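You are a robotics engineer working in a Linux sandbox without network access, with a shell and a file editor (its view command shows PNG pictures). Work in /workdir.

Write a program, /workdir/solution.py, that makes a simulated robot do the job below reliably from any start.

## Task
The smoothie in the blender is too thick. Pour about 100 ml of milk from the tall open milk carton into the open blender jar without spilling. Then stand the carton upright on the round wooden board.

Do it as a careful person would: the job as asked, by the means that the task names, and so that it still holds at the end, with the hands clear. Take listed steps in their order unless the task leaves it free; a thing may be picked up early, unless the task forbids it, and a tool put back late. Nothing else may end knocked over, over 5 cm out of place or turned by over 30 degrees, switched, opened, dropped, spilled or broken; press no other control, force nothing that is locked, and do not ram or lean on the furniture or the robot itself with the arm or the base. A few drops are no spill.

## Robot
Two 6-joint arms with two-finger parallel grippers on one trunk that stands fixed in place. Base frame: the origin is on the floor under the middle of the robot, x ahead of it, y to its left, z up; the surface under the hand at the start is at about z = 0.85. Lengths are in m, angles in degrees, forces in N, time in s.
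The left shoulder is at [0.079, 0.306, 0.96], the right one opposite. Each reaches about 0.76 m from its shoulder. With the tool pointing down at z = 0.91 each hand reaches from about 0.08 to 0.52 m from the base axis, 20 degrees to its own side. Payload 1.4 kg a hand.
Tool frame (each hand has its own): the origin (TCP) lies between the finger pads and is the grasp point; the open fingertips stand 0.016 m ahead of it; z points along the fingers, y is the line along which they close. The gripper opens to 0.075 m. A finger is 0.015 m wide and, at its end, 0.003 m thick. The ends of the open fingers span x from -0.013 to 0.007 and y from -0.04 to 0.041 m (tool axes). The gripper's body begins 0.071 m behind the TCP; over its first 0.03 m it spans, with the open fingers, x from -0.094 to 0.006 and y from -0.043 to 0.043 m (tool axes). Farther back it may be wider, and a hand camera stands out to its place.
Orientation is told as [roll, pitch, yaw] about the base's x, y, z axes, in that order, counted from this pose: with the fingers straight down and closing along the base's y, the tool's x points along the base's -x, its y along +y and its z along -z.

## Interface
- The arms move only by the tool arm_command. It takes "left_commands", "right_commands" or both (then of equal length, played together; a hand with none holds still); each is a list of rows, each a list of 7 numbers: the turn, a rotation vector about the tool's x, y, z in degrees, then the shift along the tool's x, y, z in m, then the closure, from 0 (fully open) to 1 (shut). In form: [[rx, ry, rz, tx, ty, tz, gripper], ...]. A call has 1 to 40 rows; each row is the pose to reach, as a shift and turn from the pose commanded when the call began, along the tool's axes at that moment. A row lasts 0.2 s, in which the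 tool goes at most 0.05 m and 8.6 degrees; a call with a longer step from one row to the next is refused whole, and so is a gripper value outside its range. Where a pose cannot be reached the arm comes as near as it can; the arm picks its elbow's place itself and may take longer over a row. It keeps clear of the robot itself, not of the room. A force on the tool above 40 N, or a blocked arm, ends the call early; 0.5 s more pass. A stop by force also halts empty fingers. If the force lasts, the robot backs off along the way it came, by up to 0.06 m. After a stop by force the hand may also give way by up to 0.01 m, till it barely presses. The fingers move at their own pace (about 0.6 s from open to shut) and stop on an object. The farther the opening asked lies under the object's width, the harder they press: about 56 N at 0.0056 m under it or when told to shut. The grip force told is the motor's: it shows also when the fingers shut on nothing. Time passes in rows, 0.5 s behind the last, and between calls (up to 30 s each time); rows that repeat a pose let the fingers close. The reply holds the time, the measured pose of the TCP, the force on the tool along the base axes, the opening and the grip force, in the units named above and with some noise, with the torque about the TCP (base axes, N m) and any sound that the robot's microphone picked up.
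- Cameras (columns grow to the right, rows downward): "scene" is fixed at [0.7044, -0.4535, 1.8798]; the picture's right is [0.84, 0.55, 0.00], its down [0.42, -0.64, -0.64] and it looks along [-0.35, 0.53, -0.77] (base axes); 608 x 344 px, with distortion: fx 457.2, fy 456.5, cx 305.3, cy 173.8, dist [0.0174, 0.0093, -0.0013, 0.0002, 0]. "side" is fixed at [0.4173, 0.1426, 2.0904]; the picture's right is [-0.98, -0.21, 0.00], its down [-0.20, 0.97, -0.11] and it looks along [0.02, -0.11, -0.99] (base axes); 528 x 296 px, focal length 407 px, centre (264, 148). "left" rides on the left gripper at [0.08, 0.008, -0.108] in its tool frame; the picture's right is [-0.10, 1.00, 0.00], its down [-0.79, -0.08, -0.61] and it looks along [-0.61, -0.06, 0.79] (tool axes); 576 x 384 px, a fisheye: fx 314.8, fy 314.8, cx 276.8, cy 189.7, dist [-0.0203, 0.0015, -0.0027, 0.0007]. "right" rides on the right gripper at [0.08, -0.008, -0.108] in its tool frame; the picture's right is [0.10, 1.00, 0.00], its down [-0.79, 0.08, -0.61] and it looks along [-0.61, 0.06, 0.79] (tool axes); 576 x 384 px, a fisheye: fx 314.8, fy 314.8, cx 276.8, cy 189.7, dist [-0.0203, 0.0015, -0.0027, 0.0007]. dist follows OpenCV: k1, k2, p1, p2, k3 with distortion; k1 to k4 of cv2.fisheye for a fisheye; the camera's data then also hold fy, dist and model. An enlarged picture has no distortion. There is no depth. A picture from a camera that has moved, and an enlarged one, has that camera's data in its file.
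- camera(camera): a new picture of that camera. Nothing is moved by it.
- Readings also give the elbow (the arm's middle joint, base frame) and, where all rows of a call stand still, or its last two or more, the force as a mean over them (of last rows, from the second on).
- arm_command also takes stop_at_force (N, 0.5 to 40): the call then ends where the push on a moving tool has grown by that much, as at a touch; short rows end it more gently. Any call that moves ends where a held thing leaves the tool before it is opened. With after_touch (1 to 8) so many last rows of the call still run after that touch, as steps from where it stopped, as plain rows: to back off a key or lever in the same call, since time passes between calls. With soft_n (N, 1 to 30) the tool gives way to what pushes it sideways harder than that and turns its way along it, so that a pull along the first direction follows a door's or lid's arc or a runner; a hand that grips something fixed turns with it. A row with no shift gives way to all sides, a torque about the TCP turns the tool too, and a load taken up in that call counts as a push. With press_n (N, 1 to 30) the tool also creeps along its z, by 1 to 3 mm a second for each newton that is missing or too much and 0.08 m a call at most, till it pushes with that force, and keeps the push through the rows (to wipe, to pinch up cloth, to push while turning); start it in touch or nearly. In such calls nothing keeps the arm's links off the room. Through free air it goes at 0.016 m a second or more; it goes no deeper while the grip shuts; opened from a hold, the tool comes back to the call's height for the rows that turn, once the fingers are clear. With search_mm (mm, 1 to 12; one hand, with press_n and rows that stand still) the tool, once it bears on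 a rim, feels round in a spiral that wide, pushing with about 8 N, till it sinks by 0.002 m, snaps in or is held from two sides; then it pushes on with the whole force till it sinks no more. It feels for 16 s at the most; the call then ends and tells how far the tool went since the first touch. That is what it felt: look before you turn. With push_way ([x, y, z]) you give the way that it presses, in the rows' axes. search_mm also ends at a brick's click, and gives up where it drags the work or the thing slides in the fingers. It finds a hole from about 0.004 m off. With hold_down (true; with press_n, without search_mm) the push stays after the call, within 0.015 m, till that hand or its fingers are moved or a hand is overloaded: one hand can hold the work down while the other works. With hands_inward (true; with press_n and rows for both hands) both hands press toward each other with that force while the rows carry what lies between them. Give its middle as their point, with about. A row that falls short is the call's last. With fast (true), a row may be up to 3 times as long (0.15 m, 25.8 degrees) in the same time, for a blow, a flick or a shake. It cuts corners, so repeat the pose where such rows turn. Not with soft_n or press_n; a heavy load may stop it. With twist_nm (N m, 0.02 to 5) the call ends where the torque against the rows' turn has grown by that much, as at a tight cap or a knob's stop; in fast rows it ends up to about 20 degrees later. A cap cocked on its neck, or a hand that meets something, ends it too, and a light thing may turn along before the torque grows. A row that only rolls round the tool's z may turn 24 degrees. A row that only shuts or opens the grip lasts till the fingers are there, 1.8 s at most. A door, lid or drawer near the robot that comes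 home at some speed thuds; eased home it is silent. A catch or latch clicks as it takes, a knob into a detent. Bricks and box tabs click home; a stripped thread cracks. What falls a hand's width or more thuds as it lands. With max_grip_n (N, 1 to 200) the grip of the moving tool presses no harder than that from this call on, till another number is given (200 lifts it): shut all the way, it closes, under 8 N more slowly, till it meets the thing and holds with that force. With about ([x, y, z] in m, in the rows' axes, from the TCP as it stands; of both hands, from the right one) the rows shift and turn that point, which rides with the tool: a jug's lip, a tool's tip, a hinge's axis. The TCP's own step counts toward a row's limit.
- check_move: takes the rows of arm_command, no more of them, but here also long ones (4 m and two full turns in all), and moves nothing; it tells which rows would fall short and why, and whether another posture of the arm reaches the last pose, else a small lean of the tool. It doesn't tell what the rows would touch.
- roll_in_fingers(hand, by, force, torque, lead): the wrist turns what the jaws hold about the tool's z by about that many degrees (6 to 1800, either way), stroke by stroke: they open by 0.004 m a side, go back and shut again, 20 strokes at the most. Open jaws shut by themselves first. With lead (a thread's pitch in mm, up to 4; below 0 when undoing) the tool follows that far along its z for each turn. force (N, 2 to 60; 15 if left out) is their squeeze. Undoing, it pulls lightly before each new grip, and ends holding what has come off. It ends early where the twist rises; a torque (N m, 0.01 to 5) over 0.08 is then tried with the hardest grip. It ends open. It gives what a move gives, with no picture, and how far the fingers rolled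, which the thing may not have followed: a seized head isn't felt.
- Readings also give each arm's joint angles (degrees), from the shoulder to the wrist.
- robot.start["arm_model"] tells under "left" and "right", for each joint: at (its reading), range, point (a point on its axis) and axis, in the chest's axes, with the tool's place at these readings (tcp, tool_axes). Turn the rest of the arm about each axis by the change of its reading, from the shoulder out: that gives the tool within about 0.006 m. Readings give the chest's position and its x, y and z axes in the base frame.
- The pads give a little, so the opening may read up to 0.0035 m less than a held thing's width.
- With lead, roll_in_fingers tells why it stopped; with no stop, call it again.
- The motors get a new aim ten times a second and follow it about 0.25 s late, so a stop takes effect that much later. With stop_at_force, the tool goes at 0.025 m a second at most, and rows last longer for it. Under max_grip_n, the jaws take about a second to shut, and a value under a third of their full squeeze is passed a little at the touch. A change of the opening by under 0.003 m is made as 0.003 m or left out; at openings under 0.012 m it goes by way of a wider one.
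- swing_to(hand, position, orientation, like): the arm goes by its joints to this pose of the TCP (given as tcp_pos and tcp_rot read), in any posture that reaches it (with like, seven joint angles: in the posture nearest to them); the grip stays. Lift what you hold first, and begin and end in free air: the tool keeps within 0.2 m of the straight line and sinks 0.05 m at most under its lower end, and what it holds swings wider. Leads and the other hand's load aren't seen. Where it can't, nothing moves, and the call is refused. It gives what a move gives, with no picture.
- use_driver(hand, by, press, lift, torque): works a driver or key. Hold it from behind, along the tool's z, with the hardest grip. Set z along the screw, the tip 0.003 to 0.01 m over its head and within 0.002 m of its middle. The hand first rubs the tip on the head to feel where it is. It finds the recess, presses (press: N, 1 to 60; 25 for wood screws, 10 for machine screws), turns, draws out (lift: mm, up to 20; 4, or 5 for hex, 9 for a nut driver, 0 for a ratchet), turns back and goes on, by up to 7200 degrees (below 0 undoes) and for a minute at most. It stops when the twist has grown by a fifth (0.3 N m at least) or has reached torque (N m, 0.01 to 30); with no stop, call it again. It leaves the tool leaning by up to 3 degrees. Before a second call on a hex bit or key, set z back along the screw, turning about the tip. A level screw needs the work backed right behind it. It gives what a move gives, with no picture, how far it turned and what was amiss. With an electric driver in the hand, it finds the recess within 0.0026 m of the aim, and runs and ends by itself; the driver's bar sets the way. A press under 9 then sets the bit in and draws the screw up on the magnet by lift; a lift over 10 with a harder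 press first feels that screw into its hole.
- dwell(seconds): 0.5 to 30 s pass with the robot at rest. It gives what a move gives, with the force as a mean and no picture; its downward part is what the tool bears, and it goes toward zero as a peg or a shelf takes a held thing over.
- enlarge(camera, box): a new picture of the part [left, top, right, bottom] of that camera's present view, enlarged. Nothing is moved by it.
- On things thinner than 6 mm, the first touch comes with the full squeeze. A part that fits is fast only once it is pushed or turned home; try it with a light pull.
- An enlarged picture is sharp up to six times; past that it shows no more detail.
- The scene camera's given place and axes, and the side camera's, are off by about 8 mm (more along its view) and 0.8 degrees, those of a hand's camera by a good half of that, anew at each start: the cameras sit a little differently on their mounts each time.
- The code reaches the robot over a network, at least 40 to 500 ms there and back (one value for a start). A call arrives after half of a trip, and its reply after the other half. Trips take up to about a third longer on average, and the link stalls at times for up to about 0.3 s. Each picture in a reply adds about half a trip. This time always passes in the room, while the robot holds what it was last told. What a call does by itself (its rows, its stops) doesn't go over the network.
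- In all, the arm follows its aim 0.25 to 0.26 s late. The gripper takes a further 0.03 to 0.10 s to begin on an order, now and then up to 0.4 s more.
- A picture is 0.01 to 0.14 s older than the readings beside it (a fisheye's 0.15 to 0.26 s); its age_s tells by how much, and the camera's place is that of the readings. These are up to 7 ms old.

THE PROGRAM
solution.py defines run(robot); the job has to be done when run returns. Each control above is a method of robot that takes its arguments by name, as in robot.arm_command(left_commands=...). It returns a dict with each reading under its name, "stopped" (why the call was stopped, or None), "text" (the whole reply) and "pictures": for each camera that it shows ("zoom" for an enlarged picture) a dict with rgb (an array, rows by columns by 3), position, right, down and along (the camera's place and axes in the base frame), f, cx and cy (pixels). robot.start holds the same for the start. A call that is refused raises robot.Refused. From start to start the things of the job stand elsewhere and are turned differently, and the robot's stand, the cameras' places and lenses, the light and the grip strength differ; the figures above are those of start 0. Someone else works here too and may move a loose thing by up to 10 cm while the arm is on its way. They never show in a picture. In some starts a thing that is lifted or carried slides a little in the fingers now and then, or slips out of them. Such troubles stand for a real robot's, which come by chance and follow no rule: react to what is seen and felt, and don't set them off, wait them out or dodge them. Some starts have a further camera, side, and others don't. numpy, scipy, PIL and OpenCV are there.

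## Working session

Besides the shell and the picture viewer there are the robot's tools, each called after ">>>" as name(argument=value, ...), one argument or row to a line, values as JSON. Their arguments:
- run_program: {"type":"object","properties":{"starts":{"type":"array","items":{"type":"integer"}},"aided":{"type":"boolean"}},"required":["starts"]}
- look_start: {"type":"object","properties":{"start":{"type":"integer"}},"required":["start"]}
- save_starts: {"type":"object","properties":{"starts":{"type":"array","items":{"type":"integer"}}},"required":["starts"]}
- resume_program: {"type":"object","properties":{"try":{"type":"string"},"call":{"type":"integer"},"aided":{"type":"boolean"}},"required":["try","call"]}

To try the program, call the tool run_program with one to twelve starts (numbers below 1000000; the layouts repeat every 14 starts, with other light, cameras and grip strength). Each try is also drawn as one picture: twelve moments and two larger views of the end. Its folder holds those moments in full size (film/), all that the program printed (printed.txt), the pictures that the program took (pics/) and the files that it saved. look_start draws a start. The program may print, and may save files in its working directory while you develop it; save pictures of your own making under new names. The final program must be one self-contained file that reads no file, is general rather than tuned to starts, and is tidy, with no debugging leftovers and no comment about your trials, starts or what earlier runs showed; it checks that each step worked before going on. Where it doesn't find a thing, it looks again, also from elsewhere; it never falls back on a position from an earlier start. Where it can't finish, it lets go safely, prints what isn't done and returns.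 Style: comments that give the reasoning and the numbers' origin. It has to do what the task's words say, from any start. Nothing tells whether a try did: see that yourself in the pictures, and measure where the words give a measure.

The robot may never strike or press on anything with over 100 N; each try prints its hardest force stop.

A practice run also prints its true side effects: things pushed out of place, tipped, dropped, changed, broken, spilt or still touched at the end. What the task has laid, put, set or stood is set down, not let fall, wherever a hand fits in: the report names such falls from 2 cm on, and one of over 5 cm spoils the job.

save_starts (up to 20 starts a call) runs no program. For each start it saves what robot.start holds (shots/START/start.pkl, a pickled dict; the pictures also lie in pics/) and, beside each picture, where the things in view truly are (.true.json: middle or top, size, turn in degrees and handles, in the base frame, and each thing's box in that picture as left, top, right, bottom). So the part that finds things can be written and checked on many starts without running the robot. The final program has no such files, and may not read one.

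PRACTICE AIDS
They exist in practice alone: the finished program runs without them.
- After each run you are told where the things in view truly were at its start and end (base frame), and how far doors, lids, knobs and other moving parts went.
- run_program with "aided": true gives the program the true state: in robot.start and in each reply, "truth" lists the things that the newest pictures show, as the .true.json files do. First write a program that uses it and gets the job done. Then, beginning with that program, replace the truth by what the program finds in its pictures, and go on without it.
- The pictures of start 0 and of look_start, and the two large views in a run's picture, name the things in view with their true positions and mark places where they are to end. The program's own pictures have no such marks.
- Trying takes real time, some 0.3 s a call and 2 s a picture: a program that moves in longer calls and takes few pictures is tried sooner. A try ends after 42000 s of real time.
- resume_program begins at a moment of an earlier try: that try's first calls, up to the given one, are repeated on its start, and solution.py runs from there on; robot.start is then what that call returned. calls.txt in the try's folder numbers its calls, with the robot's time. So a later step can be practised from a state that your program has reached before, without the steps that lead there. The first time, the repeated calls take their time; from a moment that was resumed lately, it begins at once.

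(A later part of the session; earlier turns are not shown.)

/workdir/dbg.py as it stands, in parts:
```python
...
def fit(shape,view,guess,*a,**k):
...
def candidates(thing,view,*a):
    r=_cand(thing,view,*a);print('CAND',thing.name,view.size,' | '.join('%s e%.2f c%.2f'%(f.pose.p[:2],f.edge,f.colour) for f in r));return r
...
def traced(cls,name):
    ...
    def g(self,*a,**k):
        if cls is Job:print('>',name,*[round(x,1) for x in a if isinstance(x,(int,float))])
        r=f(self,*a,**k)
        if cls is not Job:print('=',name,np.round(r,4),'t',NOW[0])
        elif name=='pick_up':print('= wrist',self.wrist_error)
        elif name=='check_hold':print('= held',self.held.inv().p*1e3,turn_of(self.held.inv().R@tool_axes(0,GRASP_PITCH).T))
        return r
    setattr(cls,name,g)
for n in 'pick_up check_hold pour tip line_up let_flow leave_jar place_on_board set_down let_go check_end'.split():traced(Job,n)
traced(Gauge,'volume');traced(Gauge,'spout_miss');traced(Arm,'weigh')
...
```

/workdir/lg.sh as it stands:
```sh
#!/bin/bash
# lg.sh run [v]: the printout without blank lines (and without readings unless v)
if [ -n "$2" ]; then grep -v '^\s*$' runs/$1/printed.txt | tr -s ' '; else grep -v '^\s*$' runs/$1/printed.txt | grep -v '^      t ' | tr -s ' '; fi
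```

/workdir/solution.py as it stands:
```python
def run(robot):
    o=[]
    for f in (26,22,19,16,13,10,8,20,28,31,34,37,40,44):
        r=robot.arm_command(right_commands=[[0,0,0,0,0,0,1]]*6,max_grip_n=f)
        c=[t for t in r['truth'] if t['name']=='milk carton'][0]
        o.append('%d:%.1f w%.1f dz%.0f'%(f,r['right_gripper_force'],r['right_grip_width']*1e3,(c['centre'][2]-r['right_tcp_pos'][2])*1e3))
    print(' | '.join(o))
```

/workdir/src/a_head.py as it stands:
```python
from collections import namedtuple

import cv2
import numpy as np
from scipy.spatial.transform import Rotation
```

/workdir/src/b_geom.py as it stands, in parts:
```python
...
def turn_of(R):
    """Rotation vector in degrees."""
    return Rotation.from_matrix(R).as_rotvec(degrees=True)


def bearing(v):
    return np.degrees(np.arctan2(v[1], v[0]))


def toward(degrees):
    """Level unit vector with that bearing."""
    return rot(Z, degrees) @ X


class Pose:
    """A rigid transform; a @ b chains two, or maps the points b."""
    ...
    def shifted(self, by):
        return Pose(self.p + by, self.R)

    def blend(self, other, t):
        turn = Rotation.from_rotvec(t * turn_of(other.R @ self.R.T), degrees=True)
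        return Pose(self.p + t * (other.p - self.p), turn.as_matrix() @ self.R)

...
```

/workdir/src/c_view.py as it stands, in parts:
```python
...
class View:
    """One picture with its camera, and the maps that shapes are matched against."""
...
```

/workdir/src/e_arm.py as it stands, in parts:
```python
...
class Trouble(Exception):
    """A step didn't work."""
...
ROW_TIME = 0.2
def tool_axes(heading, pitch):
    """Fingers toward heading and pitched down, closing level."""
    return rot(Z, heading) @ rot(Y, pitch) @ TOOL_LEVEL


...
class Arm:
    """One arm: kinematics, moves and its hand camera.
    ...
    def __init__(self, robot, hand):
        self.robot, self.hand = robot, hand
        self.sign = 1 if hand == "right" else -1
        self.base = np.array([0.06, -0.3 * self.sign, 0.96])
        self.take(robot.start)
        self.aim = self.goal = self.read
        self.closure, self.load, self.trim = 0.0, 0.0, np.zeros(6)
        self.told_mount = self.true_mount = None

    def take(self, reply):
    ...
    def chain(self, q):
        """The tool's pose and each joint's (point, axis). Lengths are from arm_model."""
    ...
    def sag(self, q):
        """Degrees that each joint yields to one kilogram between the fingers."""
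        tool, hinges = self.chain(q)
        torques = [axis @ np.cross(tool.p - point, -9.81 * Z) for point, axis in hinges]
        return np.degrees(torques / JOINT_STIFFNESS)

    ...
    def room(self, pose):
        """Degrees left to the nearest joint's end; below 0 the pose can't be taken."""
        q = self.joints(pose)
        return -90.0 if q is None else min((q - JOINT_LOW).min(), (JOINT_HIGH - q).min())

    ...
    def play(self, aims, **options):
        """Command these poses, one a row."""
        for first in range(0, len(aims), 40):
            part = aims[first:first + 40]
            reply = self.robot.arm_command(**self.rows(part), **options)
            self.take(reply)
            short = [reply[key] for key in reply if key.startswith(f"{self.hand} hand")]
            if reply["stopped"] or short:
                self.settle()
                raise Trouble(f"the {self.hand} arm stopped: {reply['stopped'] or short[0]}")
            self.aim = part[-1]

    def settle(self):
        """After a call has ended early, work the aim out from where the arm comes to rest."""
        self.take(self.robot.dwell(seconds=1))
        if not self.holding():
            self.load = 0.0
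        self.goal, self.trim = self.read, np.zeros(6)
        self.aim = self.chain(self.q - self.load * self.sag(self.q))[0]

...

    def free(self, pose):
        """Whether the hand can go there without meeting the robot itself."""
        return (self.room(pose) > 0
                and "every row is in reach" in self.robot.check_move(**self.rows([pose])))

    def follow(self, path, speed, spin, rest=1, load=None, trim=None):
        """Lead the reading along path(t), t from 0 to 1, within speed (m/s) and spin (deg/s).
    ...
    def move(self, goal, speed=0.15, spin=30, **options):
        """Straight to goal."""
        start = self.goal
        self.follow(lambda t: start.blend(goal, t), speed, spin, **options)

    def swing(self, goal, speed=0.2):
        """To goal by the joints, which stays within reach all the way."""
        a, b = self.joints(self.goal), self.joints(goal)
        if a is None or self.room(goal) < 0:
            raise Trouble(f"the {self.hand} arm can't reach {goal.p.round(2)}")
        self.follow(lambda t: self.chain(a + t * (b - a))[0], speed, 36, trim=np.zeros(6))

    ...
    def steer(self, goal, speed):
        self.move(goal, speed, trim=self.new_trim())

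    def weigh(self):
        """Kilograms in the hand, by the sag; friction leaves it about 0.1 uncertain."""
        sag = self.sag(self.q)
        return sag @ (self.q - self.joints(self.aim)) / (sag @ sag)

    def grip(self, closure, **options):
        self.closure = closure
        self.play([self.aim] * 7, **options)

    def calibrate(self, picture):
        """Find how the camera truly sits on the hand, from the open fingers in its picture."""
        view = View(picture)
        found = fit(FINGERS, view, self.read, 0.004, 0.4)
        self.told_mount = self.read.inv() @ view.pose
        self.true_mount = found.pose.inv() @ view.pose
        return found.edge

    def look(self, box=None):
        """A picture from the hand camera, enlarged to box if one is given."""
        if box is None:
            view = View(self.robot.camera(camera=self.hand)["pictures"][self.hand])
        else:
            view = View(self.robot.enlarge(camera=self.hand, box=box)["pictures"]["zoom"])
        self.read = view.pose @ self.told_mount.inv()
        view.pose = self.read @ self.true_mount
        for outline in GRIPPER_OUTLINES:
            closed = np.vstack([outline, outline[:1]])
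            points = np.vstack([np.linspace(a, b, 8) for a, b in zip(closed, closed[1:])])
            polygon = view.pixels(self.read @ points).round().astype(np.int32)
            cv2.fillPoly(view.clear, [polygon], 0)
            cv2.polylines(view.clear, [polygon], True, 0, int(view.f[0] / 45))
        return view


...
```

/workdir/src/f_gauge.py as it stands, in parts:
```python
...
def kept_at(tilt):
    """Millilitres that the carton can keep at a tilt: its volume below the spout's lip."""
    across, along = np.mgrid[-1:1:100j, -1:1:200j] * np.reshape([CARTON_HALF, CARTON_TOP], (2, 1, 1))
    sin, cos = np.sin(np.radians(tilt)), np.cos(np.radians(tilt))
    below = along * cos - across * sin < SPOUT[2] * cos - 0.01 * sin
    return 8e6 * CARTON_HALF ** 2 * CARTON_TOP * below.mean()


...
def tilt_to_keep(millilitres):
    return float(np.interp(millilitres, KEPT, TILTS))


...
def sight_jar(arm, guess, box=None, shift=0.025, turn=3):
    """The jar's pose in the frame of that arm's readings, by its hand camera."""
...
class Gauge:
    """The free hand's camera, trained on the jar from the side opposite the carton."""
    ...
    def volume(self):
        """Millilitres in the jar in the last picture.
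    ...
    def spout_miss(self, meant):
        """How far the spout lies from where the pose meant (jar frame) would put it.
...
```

```bash
cd /workdir && export OMP_NUM_THREADS=1; ls -l --time-style=+%T runs/008_start{0,4,8,9}/{d000*,rec.pkl} | awk '{print $6,$7}' | paste -sd' '; cat > src/g_job.py <<'E'
# ---------------------------------------------------------------- the job

WANTED = 100            # ml
CLOSE_ENOUGH = 10       # ml; about the least that one more tip of the carton adds
ATTEMPTS = 6
GRASP_PITCH = 12        # degrees; keeps the hand camera, which hangs below, off the table
GRIP_FORCE = 21         # N; the jaws give 3 less. The carton slips under 10 and dents over 26.
BETWEEN_FINGERS = [150, 0, 410, 310]    # that part of the hand camera's picture

# The spout's way to the jar's middle, by the carton's tilt. The carton's underside keeps
# 3 cm from the rim. The spout is inside the rim from 52 degrees on, where a carton that is
# 95 % full starts to run, and then goes on to the middle, because slow milk creeps back
# along the carton before it drips. A little spin about the carton's own axis lowers the
# wrist, which then reaches farther.
WAY_TILT = (0, 30, 45, 52, 60, 75, 90, 105)
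WAY_BACK = (0.19, 0.14, 0.10, 0.055, 0.02, 0.008, 0.008, 0.008)
WAY_UP = (0.11, 0.11, 0.10, 0.10, 0.103, 0.079, 0.062, 0.05)
WAY_SPIN = (0, -5, -10, -10, -10, -10, -10, -10)


def upright(pose, height):
    return Pose([*pose.p[:2], height], rot(Z, bearing(pose.R[:, 0])))


def level_length(v):
    return np.hypot(v[0], v[1])


class Job:
    """The right hand works the carton; the left one only carries a camera."""

    def __init__(self, robot):
        self.robot = robot
        self.arm, self.eye = Arm(robot, "right"), Arm(robot, "left")
        self.room_cameras = [name for name in ("scene", "side") if name in robot.start["pictures"]]
        self.held = None            # the carton's pose in the tool frame
        self.picked_at = None       # where the carton stood
        self.wrist_error = None     # degrees of pitch and roll that the readings miss
        self.jar = None             # in the frame of the right arm's readings
        self.way = None             # the frame of the spout's way, within the jar's
        self.tilt = None            # set while the carton is on that way
        self.first_volume = None
        self.poured = 0.0
        self.pour_over = self.on_board = False

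    # ---- finding

    def spot(self, thing, view):
        for found in candidates(thing, view):
            if found.edge >= thing.least_edge and found.colour >= thing.least_colour:
                return upright(found.pose, thing.height)
        return None

    def room_views(self):
        for name in self.room_cameras:
            yield View(self.robot.camera(camera=name)["pictures"][name])

    def all_views(self):
        """The room's cameras, the left hand's from two places, and the room's again."""
        yield from self.room_views()
        for heading, pitch, height in ((-15, 66, 0.13), (-40, 50, 0.19)):
            self.park(self.eye, heading, pitch, height)
            view = self.eye.look()
            self.park(self.eye)
            yield view
        yield from self.room_views()

    def find(self, *things):
        """Where the things stand now, all by one picture."""
        for view in self.all_views():
            places = [self.spot(thing, view) for thing in things]
            if all(places):
                return places
        raise Trouble(f"no camera shows the {' and the '.join(t.name for t in things)} standing")

    # ---- free moves

    def rise(self, arm, carton):
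        """Up from the table, edging away from the carton if it stands close by."""
        start = arm.goal.p
        goal = np.r_[start[:2], 1.13]
        if carton and abs(goal[1] - carton.p[1]) < 0.15:
            goal[1] = carton.p[1] + 0.15 * np.sign(goal[1] - carton.p[1])
        heading = bearing(goal - arm.base)
        for point in ([*goal[:2], (start[2] + goal[2]) / 2], goal):
            # The fingers point as far down as the wrist allows, so the hand stays slim.
            poses = [Pose(point, tool_axes(heading, pitch)) for pitch in range(90, 0, -1)]
            arm.swing(max(poses, key=lambda pose: min(arm.room(pose), 1.5)))

    def park(self, arm, heading=None, pitch=55, height=0.19):
        """Folded over the shoulder, short of the table and out of the cameras' way."""
        if heading is None:
            heading = 10 if arm is self.arm else 30
        arm.swing(Pose(arm.base + 0.18 * toward(heading) + height * Z, tool_axes(heading, pitch)))

    def prepare(self):
        carton = self.spot(THE_CARTON, View(self.robot.start["pictures"]["scene"]))
        for arm in (self.arm, self.eye):
            self.rise(arm, carton)
            self.park(arm)

    def standing(self, point):
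        """The tool's pose at point that holds the carton plumb, with the wrist straight."""
        pitch, roll = self.wrist_error
        plumb = rot(Z, bearing(point - self.arm.base)) @ rot(Y, -pitch)
        return Pose(point, plumb @ self.held.R.T @ rot(Z, -roll))

    def carry(self, point):
        """Drawn in to 0.4 m from the shoulder, the carton passes between blender and trunk."""
        arm = self.arm
        stops = [end - max(0, level_length(end - arm.base) - 0.4) * toward(bearing(end - arm.base))
                 for end in (arm.goal.p, point)]
        if np.linalg.norm(point - arm.goal.p) < 0.12:
            stops = []
        for stop in stops:
            if min(np.linalg.norm(stop - end) for end in (arm.goal.p, point)) > 0.05:
                arm.swing(self.standing(stop), speed=0.15)
        arm.swing(self.standing(point), speed=0.15)

    # ---- taking the carton

    def sight_carton(self, guess, box, shift, turn, least_colour=-1):
        found = fit(CARTON, self.arm.look(box), guess, shift, turn, draws=4000 if box else 12000)
        # Something else is being taken for the carton if it is far beyond what was allowed for.
        distance, angle = guess.gap(found.pose)
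        if (found.edge < 0.33 or found.colour < least_colour
                or distance > 5 * np.max(shift) or angle > 5 * np.max(turn)):
            raise Trouble("the carton isn't where it was")
        return found.pose

    def stand_off(self, carton, back, up, pitch, least=0.06):
        """A tool pose in the carton's frame, less far back if the shoulder is in the way."""
        stand = Pose((-back, 0, up), tool_axes(0, pitch))
        while -stand.p[0] > least and not self.arm.free(carton @ stand.shifted(-0.01 * X)):
            stand = stand.shifted(0.01 * X)
        return stand

    def approach(self):
        """Bring the open fingers round the carton at half its height; returns its pose.

        The room's cameras and the readings disagree by up to 3 cm and 6 degrees, so the
        hand camera takes over as soon as it faces the carton."""
        arm = self.arm
        carton, = self.find(THE_CARTON)
        for _ in range(3):
            quarters = round((bearing(carton.p - arm.base) - bearing(carton.R[:, 0])) / 90)
            facing = carton @ Pose(R=rot(Z, 90 * quarters))
            arm.swing(facing @ self.stand_off(facing, 0.165, 0.065, 42))
            carton = self.sight_carton(facing, None, 0.02, (3, 3, 5), least_colour=0.5)
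            distance, angle = facing.gap(carton)
            if distance < 0.03 and angle < 8:
                break
        arm.steer(carton @ self.stand_off(carton, 0.09, 0.03, 22), speed=0.1)
        carton = self.sight_carton(carton, BETWEEN_FINGERS, 0.005, (1.2, 1.2, 0.7))
        # The open fingers clear the carton by 4.5 mm a side, so they are centred anew at
        # each step. Its ends are out of sight from here on: height and yaw are kept.
        for back in (0.065, 0.03, 0):
            stand = self.stand_off(carton, back, 0, GRASP_PITCH)
            for _ in range(4):
                arm.steer(carton @ stand, speed=0.1 if back > 0.05 else 0.05)
                carton = self.sight_carton(carton, BETWEEN_FINGERS, (0.004, 0.004, 0), (1, 1, 0))
                tool = carton.inv() @ arm.read
                askew = np.abs(turn_of(tool.R @ stand.R.T)[[0, 2]]).max()
                if abs(tool.p[1]) < 0.0015 and abs(tool.p[0] - stand.p[0]) < 0.006 and askew < 1.5:
                    break
        return carton

    def pick_up(self):
        arm = self.arm
        carton = self.approach()
        self.held, self.picked_at = arm.read.inv() @ carton, carton.p
        # The carton stands plumb, so its seeming lean is the wrist's error.
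        lean = np.cross([toward(arm.q[0] + 90), arm.read.R[:, 2]], carton.R[:, 2]).T[:2]
        self.wrist_error = np.degrees(np.linalg.lstsq(lean, -carton.R[:2, 2], rcond=0.2)[0])
        arm.grip(1.0, max_grip_n=GRIP_FORCE)
        self.check_hold()
        # The weight is first guessed (a carton two thirds full), then taken from the sag.
        arm.move(arm.goal.shifted(0.03 * Z), speed=0.06, load=0.7)
        for _ in range(3):
            arm.move(arm.goal.shifted(0.028 * Z), speed=0.06, load=arm.weigh())
        self.check_hold()

    def check_hold(self):
        """See how the carton sits in the fingers now; it may have shifted or swung."""
        arm = self.arm
        if abs(arm.width - 2 * CARTON_HALF) > 0.007:
            raise Trouble("the carton isn't squarely between the fingers")
        carton = self.sight_carton(arm.read @ self.held, BETWEEN_FINGERS, (0.007, 0.002, 0), (0.5, 4, 0))
        self.held = arm.read.inv() @ carton
        tool = self.held.inv()
        if abs(tool.p[0]) > 0.02 or tool.gap(Pose(R=tool_axes(0, GRASP_PITCH)))[1] > 9:
            raise Trouble("the carton has swung round in the fingers")

    def check_slide(self, gauge):
        """The other hand's camera sees the carton's ends, and so how far it has slid down.

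        The jar, which both hands see, ties their frames together."""
        guess = gauge.jar @ self.jar.inv() @ self.arm.read @ self.held
        found = fit(CARTON, self.eye.look(), guess, (0.02, 0.01, 0.03), (2, 2, 3), 0.5, draws=12000)
        if found.edge < 0.25 or found.colour < 0.3:
            raise Trouble("the left camera doesn't see the carton in the right hand")
        self.held = self.held @ Pose((guess.inv() @ found.pose.p) * Z)
        if abs(self.held.inv().p[2]) > 0.03:
            raise Trouble("the carton has slid down in the fingers")

    # ---- pouring

    def beside(self, place):
        """From here the hand camera sees the whole jar past the carton and the finger:
        0.19 m ahead, 0.26 m to the left and with its rim 0.08 m higher."""
        out = place.p - self.arm.base
        aside = np.arcsin(min(0.26 / level_length(out), 1))
        reach = level_length(out) * np.cos(aside) - 0.19
        return self.arm.base + reach * toward(bearing(out) - np.degrees(aside)) + (out[2] - 0.08) * Z

    def carton_at(self, tilt):
        """The carton's pose in the jar's frame at that point of the spout's way."""
        back, up, spin = (np.interp(tilt, WAY_TILT, way) for way in (WAY_BACK, WAY_UP, WAY_SPIN))
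        R = rot(Y, tilt) @ rot(Z, spin - 90)
        return self.way @ Pose((-back, 0, up) - R @ SPOUT, R)

    def tip(self, tilt, spin=25, **options):
        """Along the spout's way to a new tilt, joining the way if the hand is off it."""
        first = self.tilt

        def tool(t):
            return self.jar @ self.carton_at(first + t * (tilt - first)) @ self.held.inv()

        off = tool(0).inv() @ self.arm.goal
        self.arm.follow(lambda t: tool(t) @ off.blend(Pose(), t), 0.12, spin, **options)
        self.tilt = tilt

    def leave_jar(self):
        if self.tilt is not None:
            self.tip(0)
            self.arm.move(self.standing(self.beside(self.jar)), speed=0.12)
            self.tilt = None

    def line_up(self, gauge):
        """Shift the carton till the gauge's camera sees the spout where it belongs."""
        for _ in range(4):
            gauge.look()
            miss = gauge.spout_miss(self.carton_at(self.tilt))
            if np.linalg.norm(miss) < 0.01:
                return
            if np.linalg.norm(miss) > 0.045:
                break
            self.jar = self.jar.shifted(-miss)
            self.tip(self.tilt)
        raise Trouble("the spout won't come over the jar")

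    def cut_off(self, gauge):
        """Tip back, which stops the milk at once, and read the level when it is calm."""
        self.tip(max(self.tilt - 12, 55), spin=40)
        self.robot.dwell(seconds=1.5)
        gauge.look()
        self.poured = gauge.volume() - self.first_volume

    def let_flow(self, gauge, keep):
        """Tip on step by step till the jar is about to have enough. Returns the ml/s.

        The steps go by keep, the millilitres that the carton could keep at its tilt,
        since a degree frees 5 ml from a full carton but 30 ml from a half-full one."""
        times, amounts, flow, started = [], [], 0.0, None
        while keep > KEPT[0]:
            self.tip(tilt_to_keep(keep), rest=0)
            gauge.look()
            if np.linalg.norm(gauge.spout_miss(self.carton_at(self.tilt))) > 0.025:
                raise Trouble("the spout has strayed from the jar's middle")
            times.append(self.arm.time)
            amounts.append(gauge.volume() - self.first_volume)
            if len(times) > 2:
                # Waves put a reading up to 12 ml off; a line through five evens that out.
                flow, amount = np.polyfit(np.subtract(times[-5:], times[-1]), amounts[-5:], 1)
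                flow = np.clip(flow, 0.1, 20)
                # The picture's age and the way over the network take 0.6 of a round; the
                # arm's lag, the tipping back and the milk's fall take 0.7 s more.
                round_time = np.median(np.diff(times[-5:]))
                left = (WANTED - amount) / flow - 0.6 * round_time - 0.7
                if left < 0.8 * round_time:
                    time.sleep(max(left, 0))
                    break
                if started is None and amount - amounts[0] > 20:
                    started = keep
                if started is not None and started - keep > 2 * WANTED:
                    break       # much more is let go than is seen to arrive: read it when calm
            keep -= np.clip(30 - 2 * flow, 0, 25)       # settles at about 9 ml/s
        return flow

    def dose(self, gauge, keep):
        """Pour what is wanted, and make up a shortfall with short timed tips."""
        try:
            flow = max(self.let_flow(gauge, keep), 7)
            tilt = self.tilt
        finally:
            self.cut_off(gauge)
        for _ in range(4):
            missing = WANTED - self.poured
            if missing < CLOSE_ENOUGH:
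                break
            # The milk runs for about a second even if the carton is tipped back at once.
            self.tip(tilt, spin=12, rest=int(np.clip(missing / flow - 1, 0, 4) / ROW_TIME))
            self.cut_off(gauge)
            tilt += 0.7

    def pour(self):
        arm = self.arm
        place, = self.find(THE_JAR)
        self.carry(self.beside(place))
        milk = 1000 * arm.weigh()
        gauge = Gauge(self.eye, place)
        if self.first_volume is None:
            self.first_volume = gauge.volume()
        self.poured = gauge.volume() - self.first_volume
        if WANTED - self.poured >= CLOSE_ENOUGH:
            self.check_hold()
            self.jar = sight_jar(arm, place)
            self.check_slide(gauge)
            # Tipping 72 degrees to the left of the arm's line is a roll of the wrist, and
            # puts the spout farthest out: 0.70 m, of which 3 cm are kept for corrections.
            out = self.jar.p - arm.base
            short = np.clip(level_length(out) - 0.67, 0, 0.025)
            self.way = Pose(-short * toward(bearing(out)), rot(Z, bearing(out) + 72))
            self.tilt = 0
            self.tip(0)
            for tilt in (45, 60):
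                self.tip(tilt)
                self.line_up(gauge)
            self.dose(gauge, min(milk + 40, kept_at(62)))
        self.pour_over = True
        self.leave_jar()

    # ---- putting it down

    def set_down(self):
        """Lower the carton till it stops following, hand its weight over and let go.

        The arm gives 8 mm a newton, so its own sag tells a touch better than its force."""
        arm = self.arm
        heights = [arm.read.p[2]]
        # The first two steps go into turning the joints' friction round.
        while len(heights) < 5 or heights[-3] - heights[-1] > 0.008:
            if arm.goal.p[2] < TABLE + CARTON_TOP - 0.07:
                raise Trouble("the carton meets nothing to stand on")
            arm.move(arm.goal.shifted(-0.01 * Z), speed=0.04)
            heights.append(arm.read.p[2])
        arm.move(Pose(arm.read.p, arm.goal.R), speed=0.06, load=0.0, trim=np.zeros(6))
        if arm.weigh() > 0.2:
            arm.settle(arm.weigh())
            raise Trouble("the carton still hangs in the hand")
        self.let_go()

    def let_go(self):
        """Open, draw straight back till the fingers are clear, and park."""
        arm = self.arm
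        if arm.closure:
            arm.grip(0.0)
        if arm.goal.R[2, 2] > -0.6:     # pitched under 37 degrees, so it is out by the carton
            frame = Pose(arm.goal.p, rot(Z, bearing(arm.goal.R[:, 2])))
            clear = frame @ self.stand_off(frame, 0.065, 0.005, GRASP_PITCH, least=0.01)
            arm.move(Pose(clear.p, arm.goal.R), speed=0.05, load=0.0)
            arm.move(frame @ self.stand_off(frame, 0.15, 0.08, 42, least=0.01))
        self.park(arm)

    def place_on_board(self):
        self.park(self.eye)
        board, = self.find(THE_BOARD)
        for _ in range(3):
            self.check_hold()
            # 6 cm of air allow for the readings' error and for some more sliding.
            self.carry(board.p + (CARTON_TOP + self.held.inv().p[2] + 0.06) * Z)
            before, (board,) = board, self.find(THE_BOARD)
            if before.gap(board)[0] < 0.03:
                self.set_down()
                return
        raise Trouble("the board doesn't stay in one place")

    def check_end(self):
        raised = THE_CARTON._replace(height=THE_CARTON.height + BOARD_HEIGHT)
        carton, board = self.find(raised, THE_BOARD)
        if level_length(carton.p - board.p) > BOARD_RADIUS - np.sqrt(2) * CARTON_HALF:
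            raise Trouble("the carton doesn't stand wholly on the board")
        self.on_board = True

    # ---- the whole

    def work(self):
        self.pick_up()
        if not self.pour_over:
            self.pour()
        self.place_on_board()
        self.check_end()

    def recover(self):
        """Put the carton back where it was taken and park, so that the work can start over."""
        arm = self.arm
        self.leave_jar()
        self.park(self.eye)
        if not arm.bearing_load():
            self.let_go()
            return
        if level_length(arm.goal.p - self.picked_at) > 0.03:
            self.carry(np.r_[self.picked_at[:2], max(arm.goal.p[2], self.picked_at[2] + 0.12)])
        self.set_down()

    def attempt(self, step):
        try:
            step()
        except (Trouble, self.robot.Refused) as trouble:
            print(f"Trouble: {trouble}.")
            return False
        return True


def run(robot):
    job = Job(robot)
    job.attempt(job.prepare)
    for _ in range(ATTEMPTS):
        if job.attempt(job.work):
            break
        if not any(job.attempt(job.recover) for _ in range(2)):
            job.attempt(job.set_down if job.arm.bearing_load() else job.let_go)
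            break
    print(f"About {job.poured:.0f} ml of milk went into the jar.")
    if abs(job.poured - WANTED) > 2 * CLOSE_ENOUGH:
        print(f"Not done: that isn't the {WANTED} ml asked for.")
    if not job.on_board:
        print("Not done: the carton isn't seen to stand on the board.")
E
python3 - <<'E'
s=open('/workdir/src/e_arm.py').read()
old=s[s.index('    def settle('):s.index('    def free(')]
s=s.replace(old,'''    def settle(self, load):
        """After a move has failed, work the aim out anew from where the arm comes to rest."""
        self.take(self.robot.dwell(seconds=1))
        self.load = load if self.closure and self.width > 0.01 else 0.0
        self.goal, self.trim = self.read, np.zeros(6)
        self.aim = self.chain(self.q - self.load * self.sag(self.q))[0]

    def bearing_load(self):
        return self.closure > 0 and self.width > 0.01 and self.weigh() > 0.15

''').replace("self.settle()","self.settle(self.load)")
s=s.replace("        self.told_mount = self.true_mount = None\n","        self.told_mount, self.true_mount = self.calibrate(robot.start[\"pictures\"][hand])\n")
old=s[s.index('        """Find how the camera truly'):s.index('    def look(')]
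s=s.replace(old,'''        """How the camera sits on the hand: as told, and by the open fingers in its picture."""
        view = View(picture)
        found = fit(FINGERS, view, self.read, 0.004, 0.4)
        tool = found.pose if found.edge > 0.4 else self.read
        return self.read.inv() @ view.pose, tool.inv() @ view.pose

''')
open('/workdir/src/e_arm.py','w').write(s)
s=open('/workdir/src/a_head.py').read()
open('/workdir/src/a_head.py','w').write('import time\n'+s)
s=open('/workdir/dbg.py').read()
s=s.replace("elif name=='check_hold':","elif name in('check_hold','check_slide'):").replace("check_end'.split()","check_end check_slide cut_off recover'.split()")
open('/workdir/dbg.py','w').write(s)
E
cat > dry.py <<'E'
def dose(self,gauge,keep):self.poured=100;print('DRY keep',keep)
Job.dose=dose
E
cat src/*.py dbg.py dry.py > solution.py; python3 -m pyflakes solution.py 2>&1 | head; python3 -c "import solution"
```

```text
11:50:44 runs/008_start0/d000_calibrate.jpg 12:18:48 runs/008_start0/rec.pkl 11:50:44 runs/008_start4/d000_calibrate.jpg 11:52:01 runs/008_start4/rec.pkl 11:50:43 runs/008_start8/d000_calibrate.jpg 11:52:01 runs/008_start8/rec.pkl 11:50:44 runs/008_start9/d000_calibrate.jpg 11:52:19 runs/008_start9/rec.pkl
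python3.13: No module named pyflakes
```

>>> run_program(
  starts=[4,8,9,3,7,10],
  aided=true,
)

```text
start 4: the program ran to its end; ended at 106 s after 68 calls; force stops 0; side effects: none; picture: runs/012_start4/film.png
truly, at the start (base frame, m): milk carton middle [0.369, -0.202, 0.966], turned 4.0 degrees; blender jar middle [0.637, 0.02, 1.068], turned -90.0 degrees; round wooden board middle [0.41, 0.2, 0.865], turned -90.0 degrees; tall glass middle [0.59, 0.43, 0.918], turned -90.0 degrees; plastic milk jug middle [0.611, 0.305, 0.925], turned 120.0 degrees; top drawer middle [0.508, 0.6, 0.728], slid to 0.0 (shut 0.0, open 0.475); spoon middle [0.62, 0.53, 0.859], turned 4.0 degrees; blender speed dial middle [0.567, -0.029, 0.89], turned to 0.0 degrees (shut 0.0, open 100.0); tall glass middle [0.71, 0.4, 0.918], turned -90.0 degrees; blender cord middle [0.648, -0.532, 0.863]; second drawer middle [0.508, 0.6, 0.596], slid to 0.0 (shut 0.0, open 0.475); kitchen scale tare button middle [0.577, 0.731, 0.869], slid to -0.0 (shut 0.0, open 0.002); blender base middle [0.638, 0.019, 0.919], turned -90.0 degrees; tall glass middle [0.78, 0.305, 0.918], turned -90.0 degrees; right cupboard door middle [0.309, -0.299, 0.481], turned to 0.0 degrees (shut 0.0, open 108.0); microwave door middle [0.801, -0.381, 0.984], turned to 0.0 degrees (shut 0.0, open 100.0)
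truly, at the end (base frame, m): milk carton middle [0.414, 0.217, 0.996], turned 56.0 degrees; blender jar middle [0.638, 0.019, 1.068], turned -90.0 degrees; round wooden board middle [0.41, 0.2, 0.865], turned -90.0 degrees; tall glass middle [0.59, 0.43, 0.918], turned -90.0 degrees
truly, parts that move: top drawer slides from 0 (shut) to 475 (open) mm: 0 at the start, 0 to 0 on the way, 0 at the end; blender speed dial turns from 0 (shut) to 100 (open) degrees: 0 at the start, 0 to 0 on the way, 0 at the end; second drawer slides from 0 (shut) to 475 (open) mm: 0 at the start, 0 to 0 on the way, 0 at the end; kitchen scale tare button slides from 0 (shut) to 2 (open) mm: -0 at the start, -0 to -0 on the way, -0 at the end; right cupboard door turns from 0 (shut) to 108 (open) degrees: 0 at the start, 0 to 0 on the way, 0 at the end; microwave door turns from 0 (shut) to 100 (open) degrees: 0 at the start, 0 to 0 on the way, 0 at the end; pulse button slides from 0 (shut) to 3 (open) mm: -0 at the start, -0 to -0 on the way, -0 at the end; food processor dial turns from 0 (shut) to 60 (open) degrees: 0 at the start, 0 to 0 on the way, 0 at the end

start 8: the program ran to its end; ended at 108 s after 73 calls; force stops 0; side effects: none; picture: runs/012_start8/film.png
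truly, at the start (base frame, m): milk carton middle [0.424, -0.218, 0.966], turned -112.0 degrees; blender jar middle [0.687, -0.08, 1.068], turned -90.0 degrees; round wooden board middle [0.432, 0.184, 0.865], turned 178.0 degrees; blender speed dial middle [0.617, -0.129, 0.89], turned to 0.0 degrees (shut 0.0, open 100.0); blender base middle [0.688, -0.081, 0.919], turned -90.0 degrees; tall glass middle [0.64, 0.33, 0.918], turned -90.0 degrees; top drawer middle [0.558, 0.5, 0.728], slid to 0.0 (shut 0.0, open 0.475); plastic milk jug middle [0.661, 0.205, 0.925], turned 120.0 degrees; blender cord middle [0.698, -0.632, 0.863]; microwave door middle [0.851, -0.481, 0.984], turned to 0.0 degrees (shut 0.0, open 100.0); lid middle [0.87, -0.12, 0.855], turned -90.0 degrees; spoon middle [0.67, 0.43, 0.859], turned 4.0 degrees; second drawer middle [0.558, 0.5, 0.596], slid to 0.0 (shut 0.0, open 0.475); right cupboard door middle [0.359, -0.399, 0.481], turned to 0.0 degrees (shut 0.0, open 108.0)
truly, at the end (base frame, m): milk carton middle [0.453, 0.181, 0.996], turned -38.0 degrees; blender jar middle [0.688, -0.08, 1.068], turned -90.0 degrees; round wooden board middle [0.432, 0.184, 0.865], turned 178.0 degrees
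truly, parts that move: blender speed dial turns from 0 (shut) to 100 (open) degrees: 0 at the start, 0 to 0 on the way, 0 at the end; top drawer slides from 0 (shut) to 475 (open) mm: 0 at the start, 0 to 0 on the way, 0 at the end; microwave door turns from 0 (shut) to 100 (open) degrees: 0 at the start, 0 to 0 on the way, 0 at the end; second drawer slides from 0 (shut) to 475 (open) mm: 0 at the start, 0 to 0 on the way, 0 at the end; right cupboard door turns from 0 (shut) to 108 (open) degrees: 0 at the start, 0 to 0 on the way, 0 at the end; microwave power dial turns from 0 (shut) to 180 (open) degrees: 180 at the start, 180 to 180 on the way, 180 at the end; food processor dial turns from 0 (shut) to 60 (open) degrees: 0 at the start, 0 to 0 on the way, 0 at the end; pulse button slides from 0 (shut) to 3 (open) mm: -0 at the start, -0 to -0 on the way, -0 at the end

start 9: the program ran to its end; ended at 382 s after 257 calls; force stops 0; side effects: none; picture: runs/012_start9/film.png
truly, at the start (base frame, m): milk carton middle [0.455, -0.159, 0.966], turned 57.0 degrees; blender jar middle [0.687, -0.08, 1.068], turned -90.0 degrees; round wooden board middle [0.421, 0.049, 0.865], turned 176.0 degrees; tall glass middle [0.64, 0.33, 0.918], turned -90.0 degrees; blender speed dial middle [0.617, -0.129, 0.89], turned to 0.0 degrees (shut 0.0, open 100.0); plastic milk jug middle [0.661, 0.205, 0.925], turned 120.0 degrees; top drawer middle [0.558, 0.5, 0.728], slid to 0.0 (shut 0.0, open 0.475); spoon middle [0.67, 0.43, 0.859], turned 4.0 degrees; blender base middle [0.688, -0.081, 0.919], turned -90.0 degrees; tall glass middle [0.76, 0.3, 0.918], turned -90.0 degrees; second drawer middle [0.558, 0.5, 0.596], slid to 0.0 (shut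 0.0, open 0.475); kitchen scale tare button middle [0.627, 0.631, 0.869], slid to -0.0 (shut 0.0, open 0.002); right cupboard door middle [0.359, -0.399, 0.481], turned to 0.0 degrees (shut 0.0, open 108.0); tall glass middle [0.83, 0.205, 0.918], turned -90.0 degrees; blender cord middle [0.698, -0.632, 0.863]
truly, at the end (base frame, m): milk carton middle [0.418, 0.048, 0.996], turned 44.0 degrees; blender jar middle [0.688, -0.08, 1.068], turned -90.0 degrees; round wooden board middle [0.421, 0.049, 0.865], turned 176.0 degrees
truly, parts that move: blender speed dial turns from 0 (shut) to 100 (open) degrees: 0 at the start, 0 to 0 on the way, 0 at the end; top drawer slides from 0 (shut) to 475 (open) mm: 0 at the start, 0 to 0 on the way, 0 at the end; second drawer slides from 0 (shut) to 475 (open) mm: 0 at the start, 0 to 0 on the way, 0 at the end; kitchen scale tare button slides from 0 (shut) to 2 (open) mm: -0 at the start, -0 to -0 on the way, -0 at the end; right cupboard door turns from 0 (shut) to 108 (open) degrees: 0 at the start, 0 to 0 on the way, 0 at the end; microwave door turns from 0 (shut) to 100 (open) degrees: 0 at the start, 0 to 0 on the way, 0 at the end; pulse button slides from 0 (shut) to 3 (open) mm: -0 at the start, -0 to -0 on the way, -0 at the end; food processor dial turns from 0 (shut) to 60 (open) degrees: 0 at the start, 0 to 0 on the way, 0 at the end

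start 3: the program ran to its end; ended at 115 s after 78 calls; force stops 0; side effects: none; picture: runs/012_start3/film.png
truly, at the start (base frame, m): milk carton middle [0.481, -0.245, 0.966], turned -123.0 degrees; blender jar middle [0.637, -0.03, 1.068], turned -90.0 degrees; round wooden board middle [0.377, 0.151, 0.865], turned 91.0 degrees; tall glass middle [0.59, 0.38, 0.918], turned -90.0 degrees; top drawer middle [0.508, 0.55, 0.728], slid to 0.0 (shut 0.0, open 0.475); spoon middle [0.62, 0.48, 0.859], turned 4.0 degrees; plastic milk jug middle [0.611, 0.255, 0.925], turned 120.0 degrees; tall glass middle [0.71, 0.35, 0.918], turned -90.0 degrees; kitchen scale tare button middle [0.577, 0.681, 0.869], slid to -0.0 (shut 0.0, open 0.002); blender speed dial middle [0.567, -0.079, 0.89], turned to 0.0 degrees (shut 0.0, open 100.0); second drawer middle [0.508, 0.55, 0.596], slid to 0.0 (shut 0.0, open 0.475); right cupboard door middle [0.309, -0.349, 0.481], turned to 0.0 degrees (shut 0.0, open 108.0); frozen banana chunk middle [0.785, 0.534, 0.865], turned -15.0 degrees; blender base middle [0.638, -0.031, 0.919], turned -90.0 degrees; tall glass middle [0.78, 0.255, 0.918], turned -90.0 degrees; frozen banana chunk middle [0.804, 0.499, 0.868], turned -140.0 degrees
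truly, at the end (base frame, m): milk carton middle [0.391, 0.138, 0.996], turned -39.0 degrees; blender jar middle [0.639, -0.029, 1.068], turned -90.0 degrees; round wooden board middle [0.377, 0.151, 0.865], turned 91.0 degrees; tall glass middle [0.59, 0.38, 0.918], turned -90.0 degrees
truly, parts that move: top drawer slides from 0 (shut) to 475 (open) mm: 0 at the start, 0 to 0 on the way, 0 at the end; kitchen scale tare button slides from 0 (shut) to 2 (open) mm: -0 at the start, -0 to -0 on the way, -0 at the end; blender speed dial turns from 0 (shut) to 100 (open) degrees: 0 at the start, 0 to 0 on the way, 0 at the end; second drawer slides from 0 (shut) to 475 (open) mm: 0 at the start, 0 to 0 on the way, 0 at the end; right cupboard door turns from 0 (shut) to 108 (open) degrees: 0 at the start, 0 to 0 on the way, 0 at the end; microwave door turns from 0 (shut) to 100 (open) degrees: 0 at the start, 0 to 0 on the way, 0 at the end; food processor dial turns from 0 (shut) to 60 (open) degrees: 0 at the start, 0 to 0 on the way, 0 at the end; pulse button slides from 0 (shut) to 3 (open) mm: -0 at the start, -0 to -0 on the way, -0 at the end

start 7: the program ran to its end; ended at 135 s after 78 calls; force stops 0; side effects: none; picture: runs/012_start7/film.png
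truly, at the start (base frame, m): milk carton middle [0.396, -0.162, 0.966], turned 85.0 degrees; blender jar middle [0.637, 0.07, 1.068], turned -90.0 degrees; round wooden board middle [0.41, 0.25, 0.865], turned -90.0 degrees; blender cord middle [0.648, -0.482, 0.863]; tall glass middle [0.59, 0.48, 0.918], turned -90.0 degrees; plastic milk jug middle [0.611, 0.355, 0.925], turned 120.0 degrees; blender speed dial middle [0.567, 0.021, 0.89], turned to 0.0 degrees (shut 0.0, open 100.0); top drawer middle [0.508, 0.65, 0.728], slid to 0.0 (shut 0.0, open 0.475); spoon middle [0.62, 0.58, 0.859], turned 4.0 degrees; microwave door middle [0.801, -0.331, 0.984], turned to 0.0 degrees (shut 0.0, open 100.0); right cupboard door middle [0.309, -0.249, 0.481], turned to 0.0 degrees (shut 0.0, open 108.0); tall glass middle [0.71, 0.45, 0.918], turned -90.0 degrees; blender base middle [0.638, 0.069, 0.919], turned -90.0 degrees
truly, at the end (base frame, m): milk carton middle [0.397, 0.273, 0.996], turned 152.0 degrees; blender jar middle [0.637, 0.069, 1.068], turned -90.0 degrees; round wooden board middle [0.41, 0.25, 0.865], turned -90.0 degrees
truly, parts that move: blender speed dial turns from 0 (shut) to 100 (open) degrees: 0 at the start, 0 to 0 on the way, 0 at the end; top drawer slides from 0 (shut) to 475 (open) mm: 0 at the start, 0 to 0 on the way, 0 at the end; microwave door turns from 0 (shut) to 100 (open) degrees: 0 at the start, 0 to 0 on the way, 0 at the end; right cupboard door turns from 0 (shut) to 108 (open) degrees: 0 at the start, 0 to 0 on the way, 0 at the end; microwave power dial turns from 0 (shut) to 180 (open) degrees: 180 at the start, 180 to 180 on the way, 180 at the end; pulse button slides from 0 (shut) to 3 (open) mm: -0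 at the start, -0 to -0 on the way, -0 at the end; food processor dial turns from 0 (shut) to 60 (open) degrees: 0 at the start, 0 to 0 on the way, 0 at the end; microwave turntable turns from 0 (shut) to 90 (open) degrees: 0 at the start, 0 to 0 on the way, 0 at the end

start 10: the program ran to its end; ended at 195 s after 128 calls; force stops 0; side effects: milk carton tipped; spilled 344 ml or g; milk carton was dropped, not set down; something was spilt; picture: runs/012_start10/film.png
truly, at the start (base frame, m): milk carton middle [0.496, -0.085, 0.966], turned 83.0 degrees; blender jar middle [0.637, -0.03, 1.068], turned -90.0 degrees; round wooden board middle [0.382, 0.195, 0.865], turned 92.0 degrees; tall glass middle [0.59, 0.38, 0.918], turned -90.0 degrees; top drawer middle [0.508, 0.55, 0.728], slid to 0.0 (shut 0.0, open 0.475); blender speed dial middle [0.567, -0.079, 0.89], turned to 0.0 degrees (shut 0.0, open 100.0); spoon middle [0.62, 0.48, 0.859], turned 4.0 degrees; plastic milk jug middle [0.611, 0.255, 0.925], turned 120.0 degrees; tall glass middle [0.71, 0.35, 0.918], turned -90.0 degrees; kitchen scale tare button middle [0.577, 0.681, 0.869], slid to -0.0 (shut 0.0, open 0.002); second drawer middle [0.508, 0.55, 0.596], slid to 0.0 (shut 0.0, open 0.475); blender base middle [0.638, -0.031, 0.919], turned -90.0 degrees; blender cord middle [0.648, -0.582, 0.863]; right cupboard door middle [0.309, -0.349, 0.481], turned to 0.0 degrees (shut 0.0, open 108.0); frozen banana chunk middle [0.785, 0.534, 0.865], turned -15.0 degrees; tall glass middle [0.78, 0.255, 0.918], turned -90.0 degrees
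truly, at the end (base frame, m): milk carton middle [0.517, -0.373, 0.884], turned -79.0 degrees; blender jar middle [0.637, -0.03, 1.068], turned -90.0 degrees; round wooden board middle [0.382, 0.195, 0.865], turned 92.0 degrees; tall glass middle [0.59, 0.38, 0.918], turned -90.0 degrees
truly, parts that move: top drawer slides from 0 (shut) to 475 (open) mm: 0 at the start, 0 to 0 on the way, 0 at the end; blender speed dial turns from 0 (shut) to 100 (open) degrees: 0 at the start, 0 to 0 on the way, 0 at the end; kitchen scale tare button slides from 0 (shut) to 2 (open) mm: -0 at the start, -0 to -0 on the way, -0 at the end; second drawer slides from 0 (shut) to 475 (open) mm: 0 at the start, 0 to 0 on the way, 0 at the end; right cupboard door turns from 0 (shut) to 108 (open) degrees: 0 at the start, 0 to 0 on the way, 0 at the end; microwave door turns from 0 (shut) to 100 (open) degrees: 0 at the start, 0 to 0 on the way, 0 at the end; food processor dial turns from 0 (shut) to 60 (open) degrees: 0 at the start, 0 to 0 on the way, 0 at the end
```

```bash
cd /workdir; for s in 3 4 7 8 9 10; do echo == $s; ./lg.sh 012_start$s | grep -E -B1 'Trouble|CRASH' | grep -v '^--' | cut -c1-110;  ./lg.sh 012_start$s | grep -E 'FIT.*check_slide|= spout' | cut -c1-90; done; ./lg.sh 012_start10 v | grep -v -E 'left|CAND' | grep -B32 -A6 -m1 Trouble | sed 's/ right//; s/q \[[^]]*\]//' | cut -c1-150
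```

```text
== 3
FIT 17 check_slide e0.54 c1.00 [ -3.1 -13.7 -2. ] [1.4 0.5 3.5]
= spout_miss [-0.008 -0.004 0.002] t 64.0
= spout_miss [-0.008 -0.007 -0.003] t 66.2
= spout_miss [-0.003 0. 0.004] t 67.6
== 4
FIT 14 check_slide e0.52 c1.00 [ 0.9 -9.9 -7.8] [-0.3 1.4 1.1]
= spout_miss [ 0.001 -0. -0.003] t 56.5
= spout_miss [ 0.002 0. -0.002] t 58.6
== 7
FIT 17 check_slide e0.52 c1.00 [ -0.2 -15.3 -6.9] [-0.7 -0.3 0.4]
= spout_miss [-0.011 -0.002 0.012] t 72.7
= spout_miss [ 0.004 -0.001 -0.01 ] t 74.5
= spout_miss [0.001 0.001 0. ] t 76.4
= spout_miss [-0.002 0.002 0.007] t 79.0
== 8
FIT 16 check_slide e0.52 c1.00 [ 5.8 -9.1 0.5] [-1.5 1.7 7.2]
= spout_miss [-0.007 0.003 0.017] t 60.4
= spout_miss [0.001 0.001 0.002] t 61.9
= spout_miss [ 0. -0.002 -0.004] t 64.0
== 9
= weigh 0.7567 t 42.6
Trouble: the right arm stopped: stopped in row 5 (right hand): the held thing left the tool; the commanded pos
FIT 25 check_slide e0.51 c0.67 [ -0.3 -3.1 -64.7] [ 0.7 -0.7 2.5]
Trouble: the carton has slid down in the fingers.
FIT 36 sight_carton e0.49 c0.00 [-1. 0. -0.] [-0.1 -2.8 -0. ]
Trouble: the carton has swung round in the fingers.
FIT 53 spout_miss e0.47 c0.25 [ 1.7 -1.1 -0.8] [ 1.1 1. -2.1]
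Trouble: the spout isn't in sight by the jar.
FIT 25 check_slide e0.51 c0.67 [ -0.3 -3.1 -64.7] [ 0.7 -0.7 2.5]
FIT 50 check_slide e0.51 c1.00 [ -2.3 -3.3 -21.4] [-0.6 1.1 2.2]
= spout_miss [0.003 0.002 0.002] t 239.0
= spout_miss [-0.005 0.003 0.013] t 241.4
FIT 67 check_slide e0.52 c1.00 [ -3.5 -9.1 -18.1] [ 0.2 -1.7 2.8]
= spout_miss [-0.007 -0.001 0.008] t 335.8
= spout_miss [ 0.001 -0.001 -0.004] t 337.5
= spout_miss [-0.001 -0.001 -0.002] t 339.9
== 10
CAND jar [608 344] [ 0.619 -0.04 ] e0.45 c0.63 | [0.481 0.499] e0.21 c0.21 | [0.537 0.388] e0.12 c0.26
Trouble: the right arm stopped: stopped in row 9 (right hand): the held thing left the tool; the commanded pos
> set_down
Trouble: the right arm stopped: stopped in row 3 (right hand): the arm was blocked (hand on something outside)
CAND carton [528 296] [ 0.51 -0.42] e0.19 c0.23 | [ 0.837 -0.321] e0.40 c0.00 | [ 0.433 -0.241] e0.15 c0.21
Trouble: no camera shows the carton standing.
CAND carton [528 296] [ 0.502 -0.372] e0.40 c0.08 | [ 0.511 -0.421] e0.19 c0.23 | [ 0.836 -0.321] e0.40 c0.00
Trouble: no camera shows the carton standing.
CAND carton [528 296] [ 0.502 -0.372] e0.41 c0.08 | [ 0.511 -0.421] e0.20 c0.24 | [ 0.836 -0.321] e0.40 c0.00
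Trouble: no camera shows the carton standing.
CAND carton [528 296] [ 0.51 -0.42] e0.20 c0.23 | [ 0.838 -0.321] e0.41 c0.00 | [ 0.431 -0.24 ] e0.16 c0.21
Trouble: no camera shows the carton standing.
CAND carton [528 296] [ 0.505 -0.37 ] e0.36 c0.10 | [ 0.51 -0.419] e0.20 c0.23 | [ 0.837 -0.321] e0.40 c0.00
Trouble: no camera shows the carton standing.
> pour
 t 43.7 [ 0.418 -0.117 1.078]  F [ 3.4 2.9 -4.9] w 0.0661 TRUE [0.421, -0.116, 1.077] 1
 t 48.9 [ 0.44 -0.282 1.151]  F [ 0.1 -0.1 0.6] w 0.0122 TRUE [0.517, -0.373, 0.884] 90
> recover
> leave_jar
= weigh 0.7217 t 49.9
 t 52.5 [ 0.426 -0.119 1.149]  F [-1.8 -1.3 -2.3] w 0.0008 TRUE [0.517, -0.373, 0.884] 90
 t 54.4 [ 0.497 -0.084 1.134]  F [-3.2 -2.5 -1.7] w 0.0008 TRUE [0.517, -0.373, 0.884] 90
> set_down
 t 55.6 [ 0.498 -0.083 1.131]  F [ 1.7 -1.1 1.4] w 0.0008 TRUE [0.517, -0.373, 0.884] 90
 t 56.8 [ 0.496 -0.082 1.118]  F [2.5 1.6 1.8] w 0.0008 TRUE [0.517, -0.373, 0.884] 90
 t 58.0 [ 0.495 -0.082 1.108]  F [3. 0.6 1.5] w 0.0008 TRUE [0.517, -0.373, 0.884] 90
 t 59.3 [ 0.494 -0.082 1.099]  F [3.3 1.4 1.5] w 0.0008 TRUE [0.517, -0.373, 0.884] 90
 t 60.5 [ 0.491 -0.082 1.09 ]  F [2.6 0.4 1.2] w 0.0008 TRUE [0.517, -0.373, 0.884] 90
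 t 61.8 [ 0.489 -0.082 1.079]  F [ 2. -0.5 1.8] w 0.0008 TRUE [0.517, -0.373, 0.884] 90
 t 63.1 [ 0.487 -0.081 1.073]  F [ 1.1 -0.3 2.3] w 0.0008 TRUE [0.517, -0.373, 0.884] 90
 t 64.3 [ 0.484 -0.081 1.062]  F [ 1. -0.7 1.2] w 0.0008 TRUE [0.517, -0.373, 0.884] 90
 t 65.6 [ 0.482 -0.081 1.053]  F [-0.5 -0.5 1.4] w 0.0008 TRUE [0.517, -0.373, 0.884] 90
 t 66.8 [ 0.481 -0.08 1.042]  F [ 1.3 -0.8 2.3] w 0.0008 TRUE [0.517, -0.373, 0.884] 90
 t 68.0 [ 0.479 -0.08 1.032]  F [-0.7 -1.2 3.8] w 0.0008 TRUE [0.517, -0.373, 0.884] 90
 t 69.3 [ 0.478 -0.08 1.022]  F [ 0.6 -1.4 1.4] w 0.0008 TRUE [0.517, -0.373, 0.884] 90
 t 70.5 [ 0.477 -0.08 1.011]  F [0.3 0.5 2.1] w 0.0008 TRUE [0.517, -0.373, 0.884] 90
 t 71.8 [ 0.476 -0.079 1.001]  F [ 1.3 -0.1 1.9] w 0.0008 TRUE [0.517, -0.373, 0.884] 90
 t 73.0 [ 0.474 -0.079 0.991]  F [ 0.2 -0.1 2.6] w 0.0008 TRUE [0.517, -0.373, 0.884] 90
 t 74.2 [ 0.471 -0.079 0.981]  F [-0.1 0.5 1.8] w 0.0008 TRUE [0.517, -0.373, 0.884] 90
 t 75.4 [ 0.469 -0.079 0.97 ]  F [-0.2 -0.9 2.8] w 0.0008 TRUE [0.517, -0.373, 0.884] 90
 t 76.7 [ 0.466 -0.079 0.959]  F [1. 0.3 2.1] w 0.0008 TRUE [0.517, -0.373, 0.884] 90
 t 77.9 [ 0.466 -0.079 0.948]  F [-0.5 -0.4 2.2] w 0.0008 TRUE [0.517, -0.373, 0.884] 90
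 t 79.2 [ 0.463 -0.079 0.938]  F [ 0.1 -0.5 2.8] w 0.0008 TRUE [0.517, -0.373, 0.884] 90
 t 80.4 [ 0.461 -0.079 0.934]  F [-2.2 -1.8 6.3] w 0.0008 TRUE [0.517, -0.373, 0.884] 90
 t 82.1 [ 0.463 -0.079 0.937]  F [-0.3 0.2 1.1] w 0.0008 stopped in row 3 (right hand): the arm was blocked (hand on something outside); the commanded
 t 83.8 [ 0.463 -0.079 0.937]  F [-0.3 0. 1.5] w 0.0008 TRUE [0.517, -0.373, 0.884] 90
Trouble: the arm stopped: stopped in row 3 (right hand): the arm was blocked (hand on something outside); the commanded pose is now the measured one.
> recover
> leave_jar
> let_go
 t 87.2 [ 0.463 -0.079 0.938]  F [-0.5 -0.8 1.4] w 0.075 TRUE [0.517, -0.373, 0.884] 90
 t 90.2 [ 0.405 -0.107 0.938]  F [ 3.5 0.4 -1.5] w 0.075 TRUE [0.517, -0.373, 0.884] 90
 t 92.9 [ 0.327 -0.145 1.014]  F [-1.5 -1.4 -2. ] w 0.075 TRUE [0.517, -0.373, 0.884] 90
```

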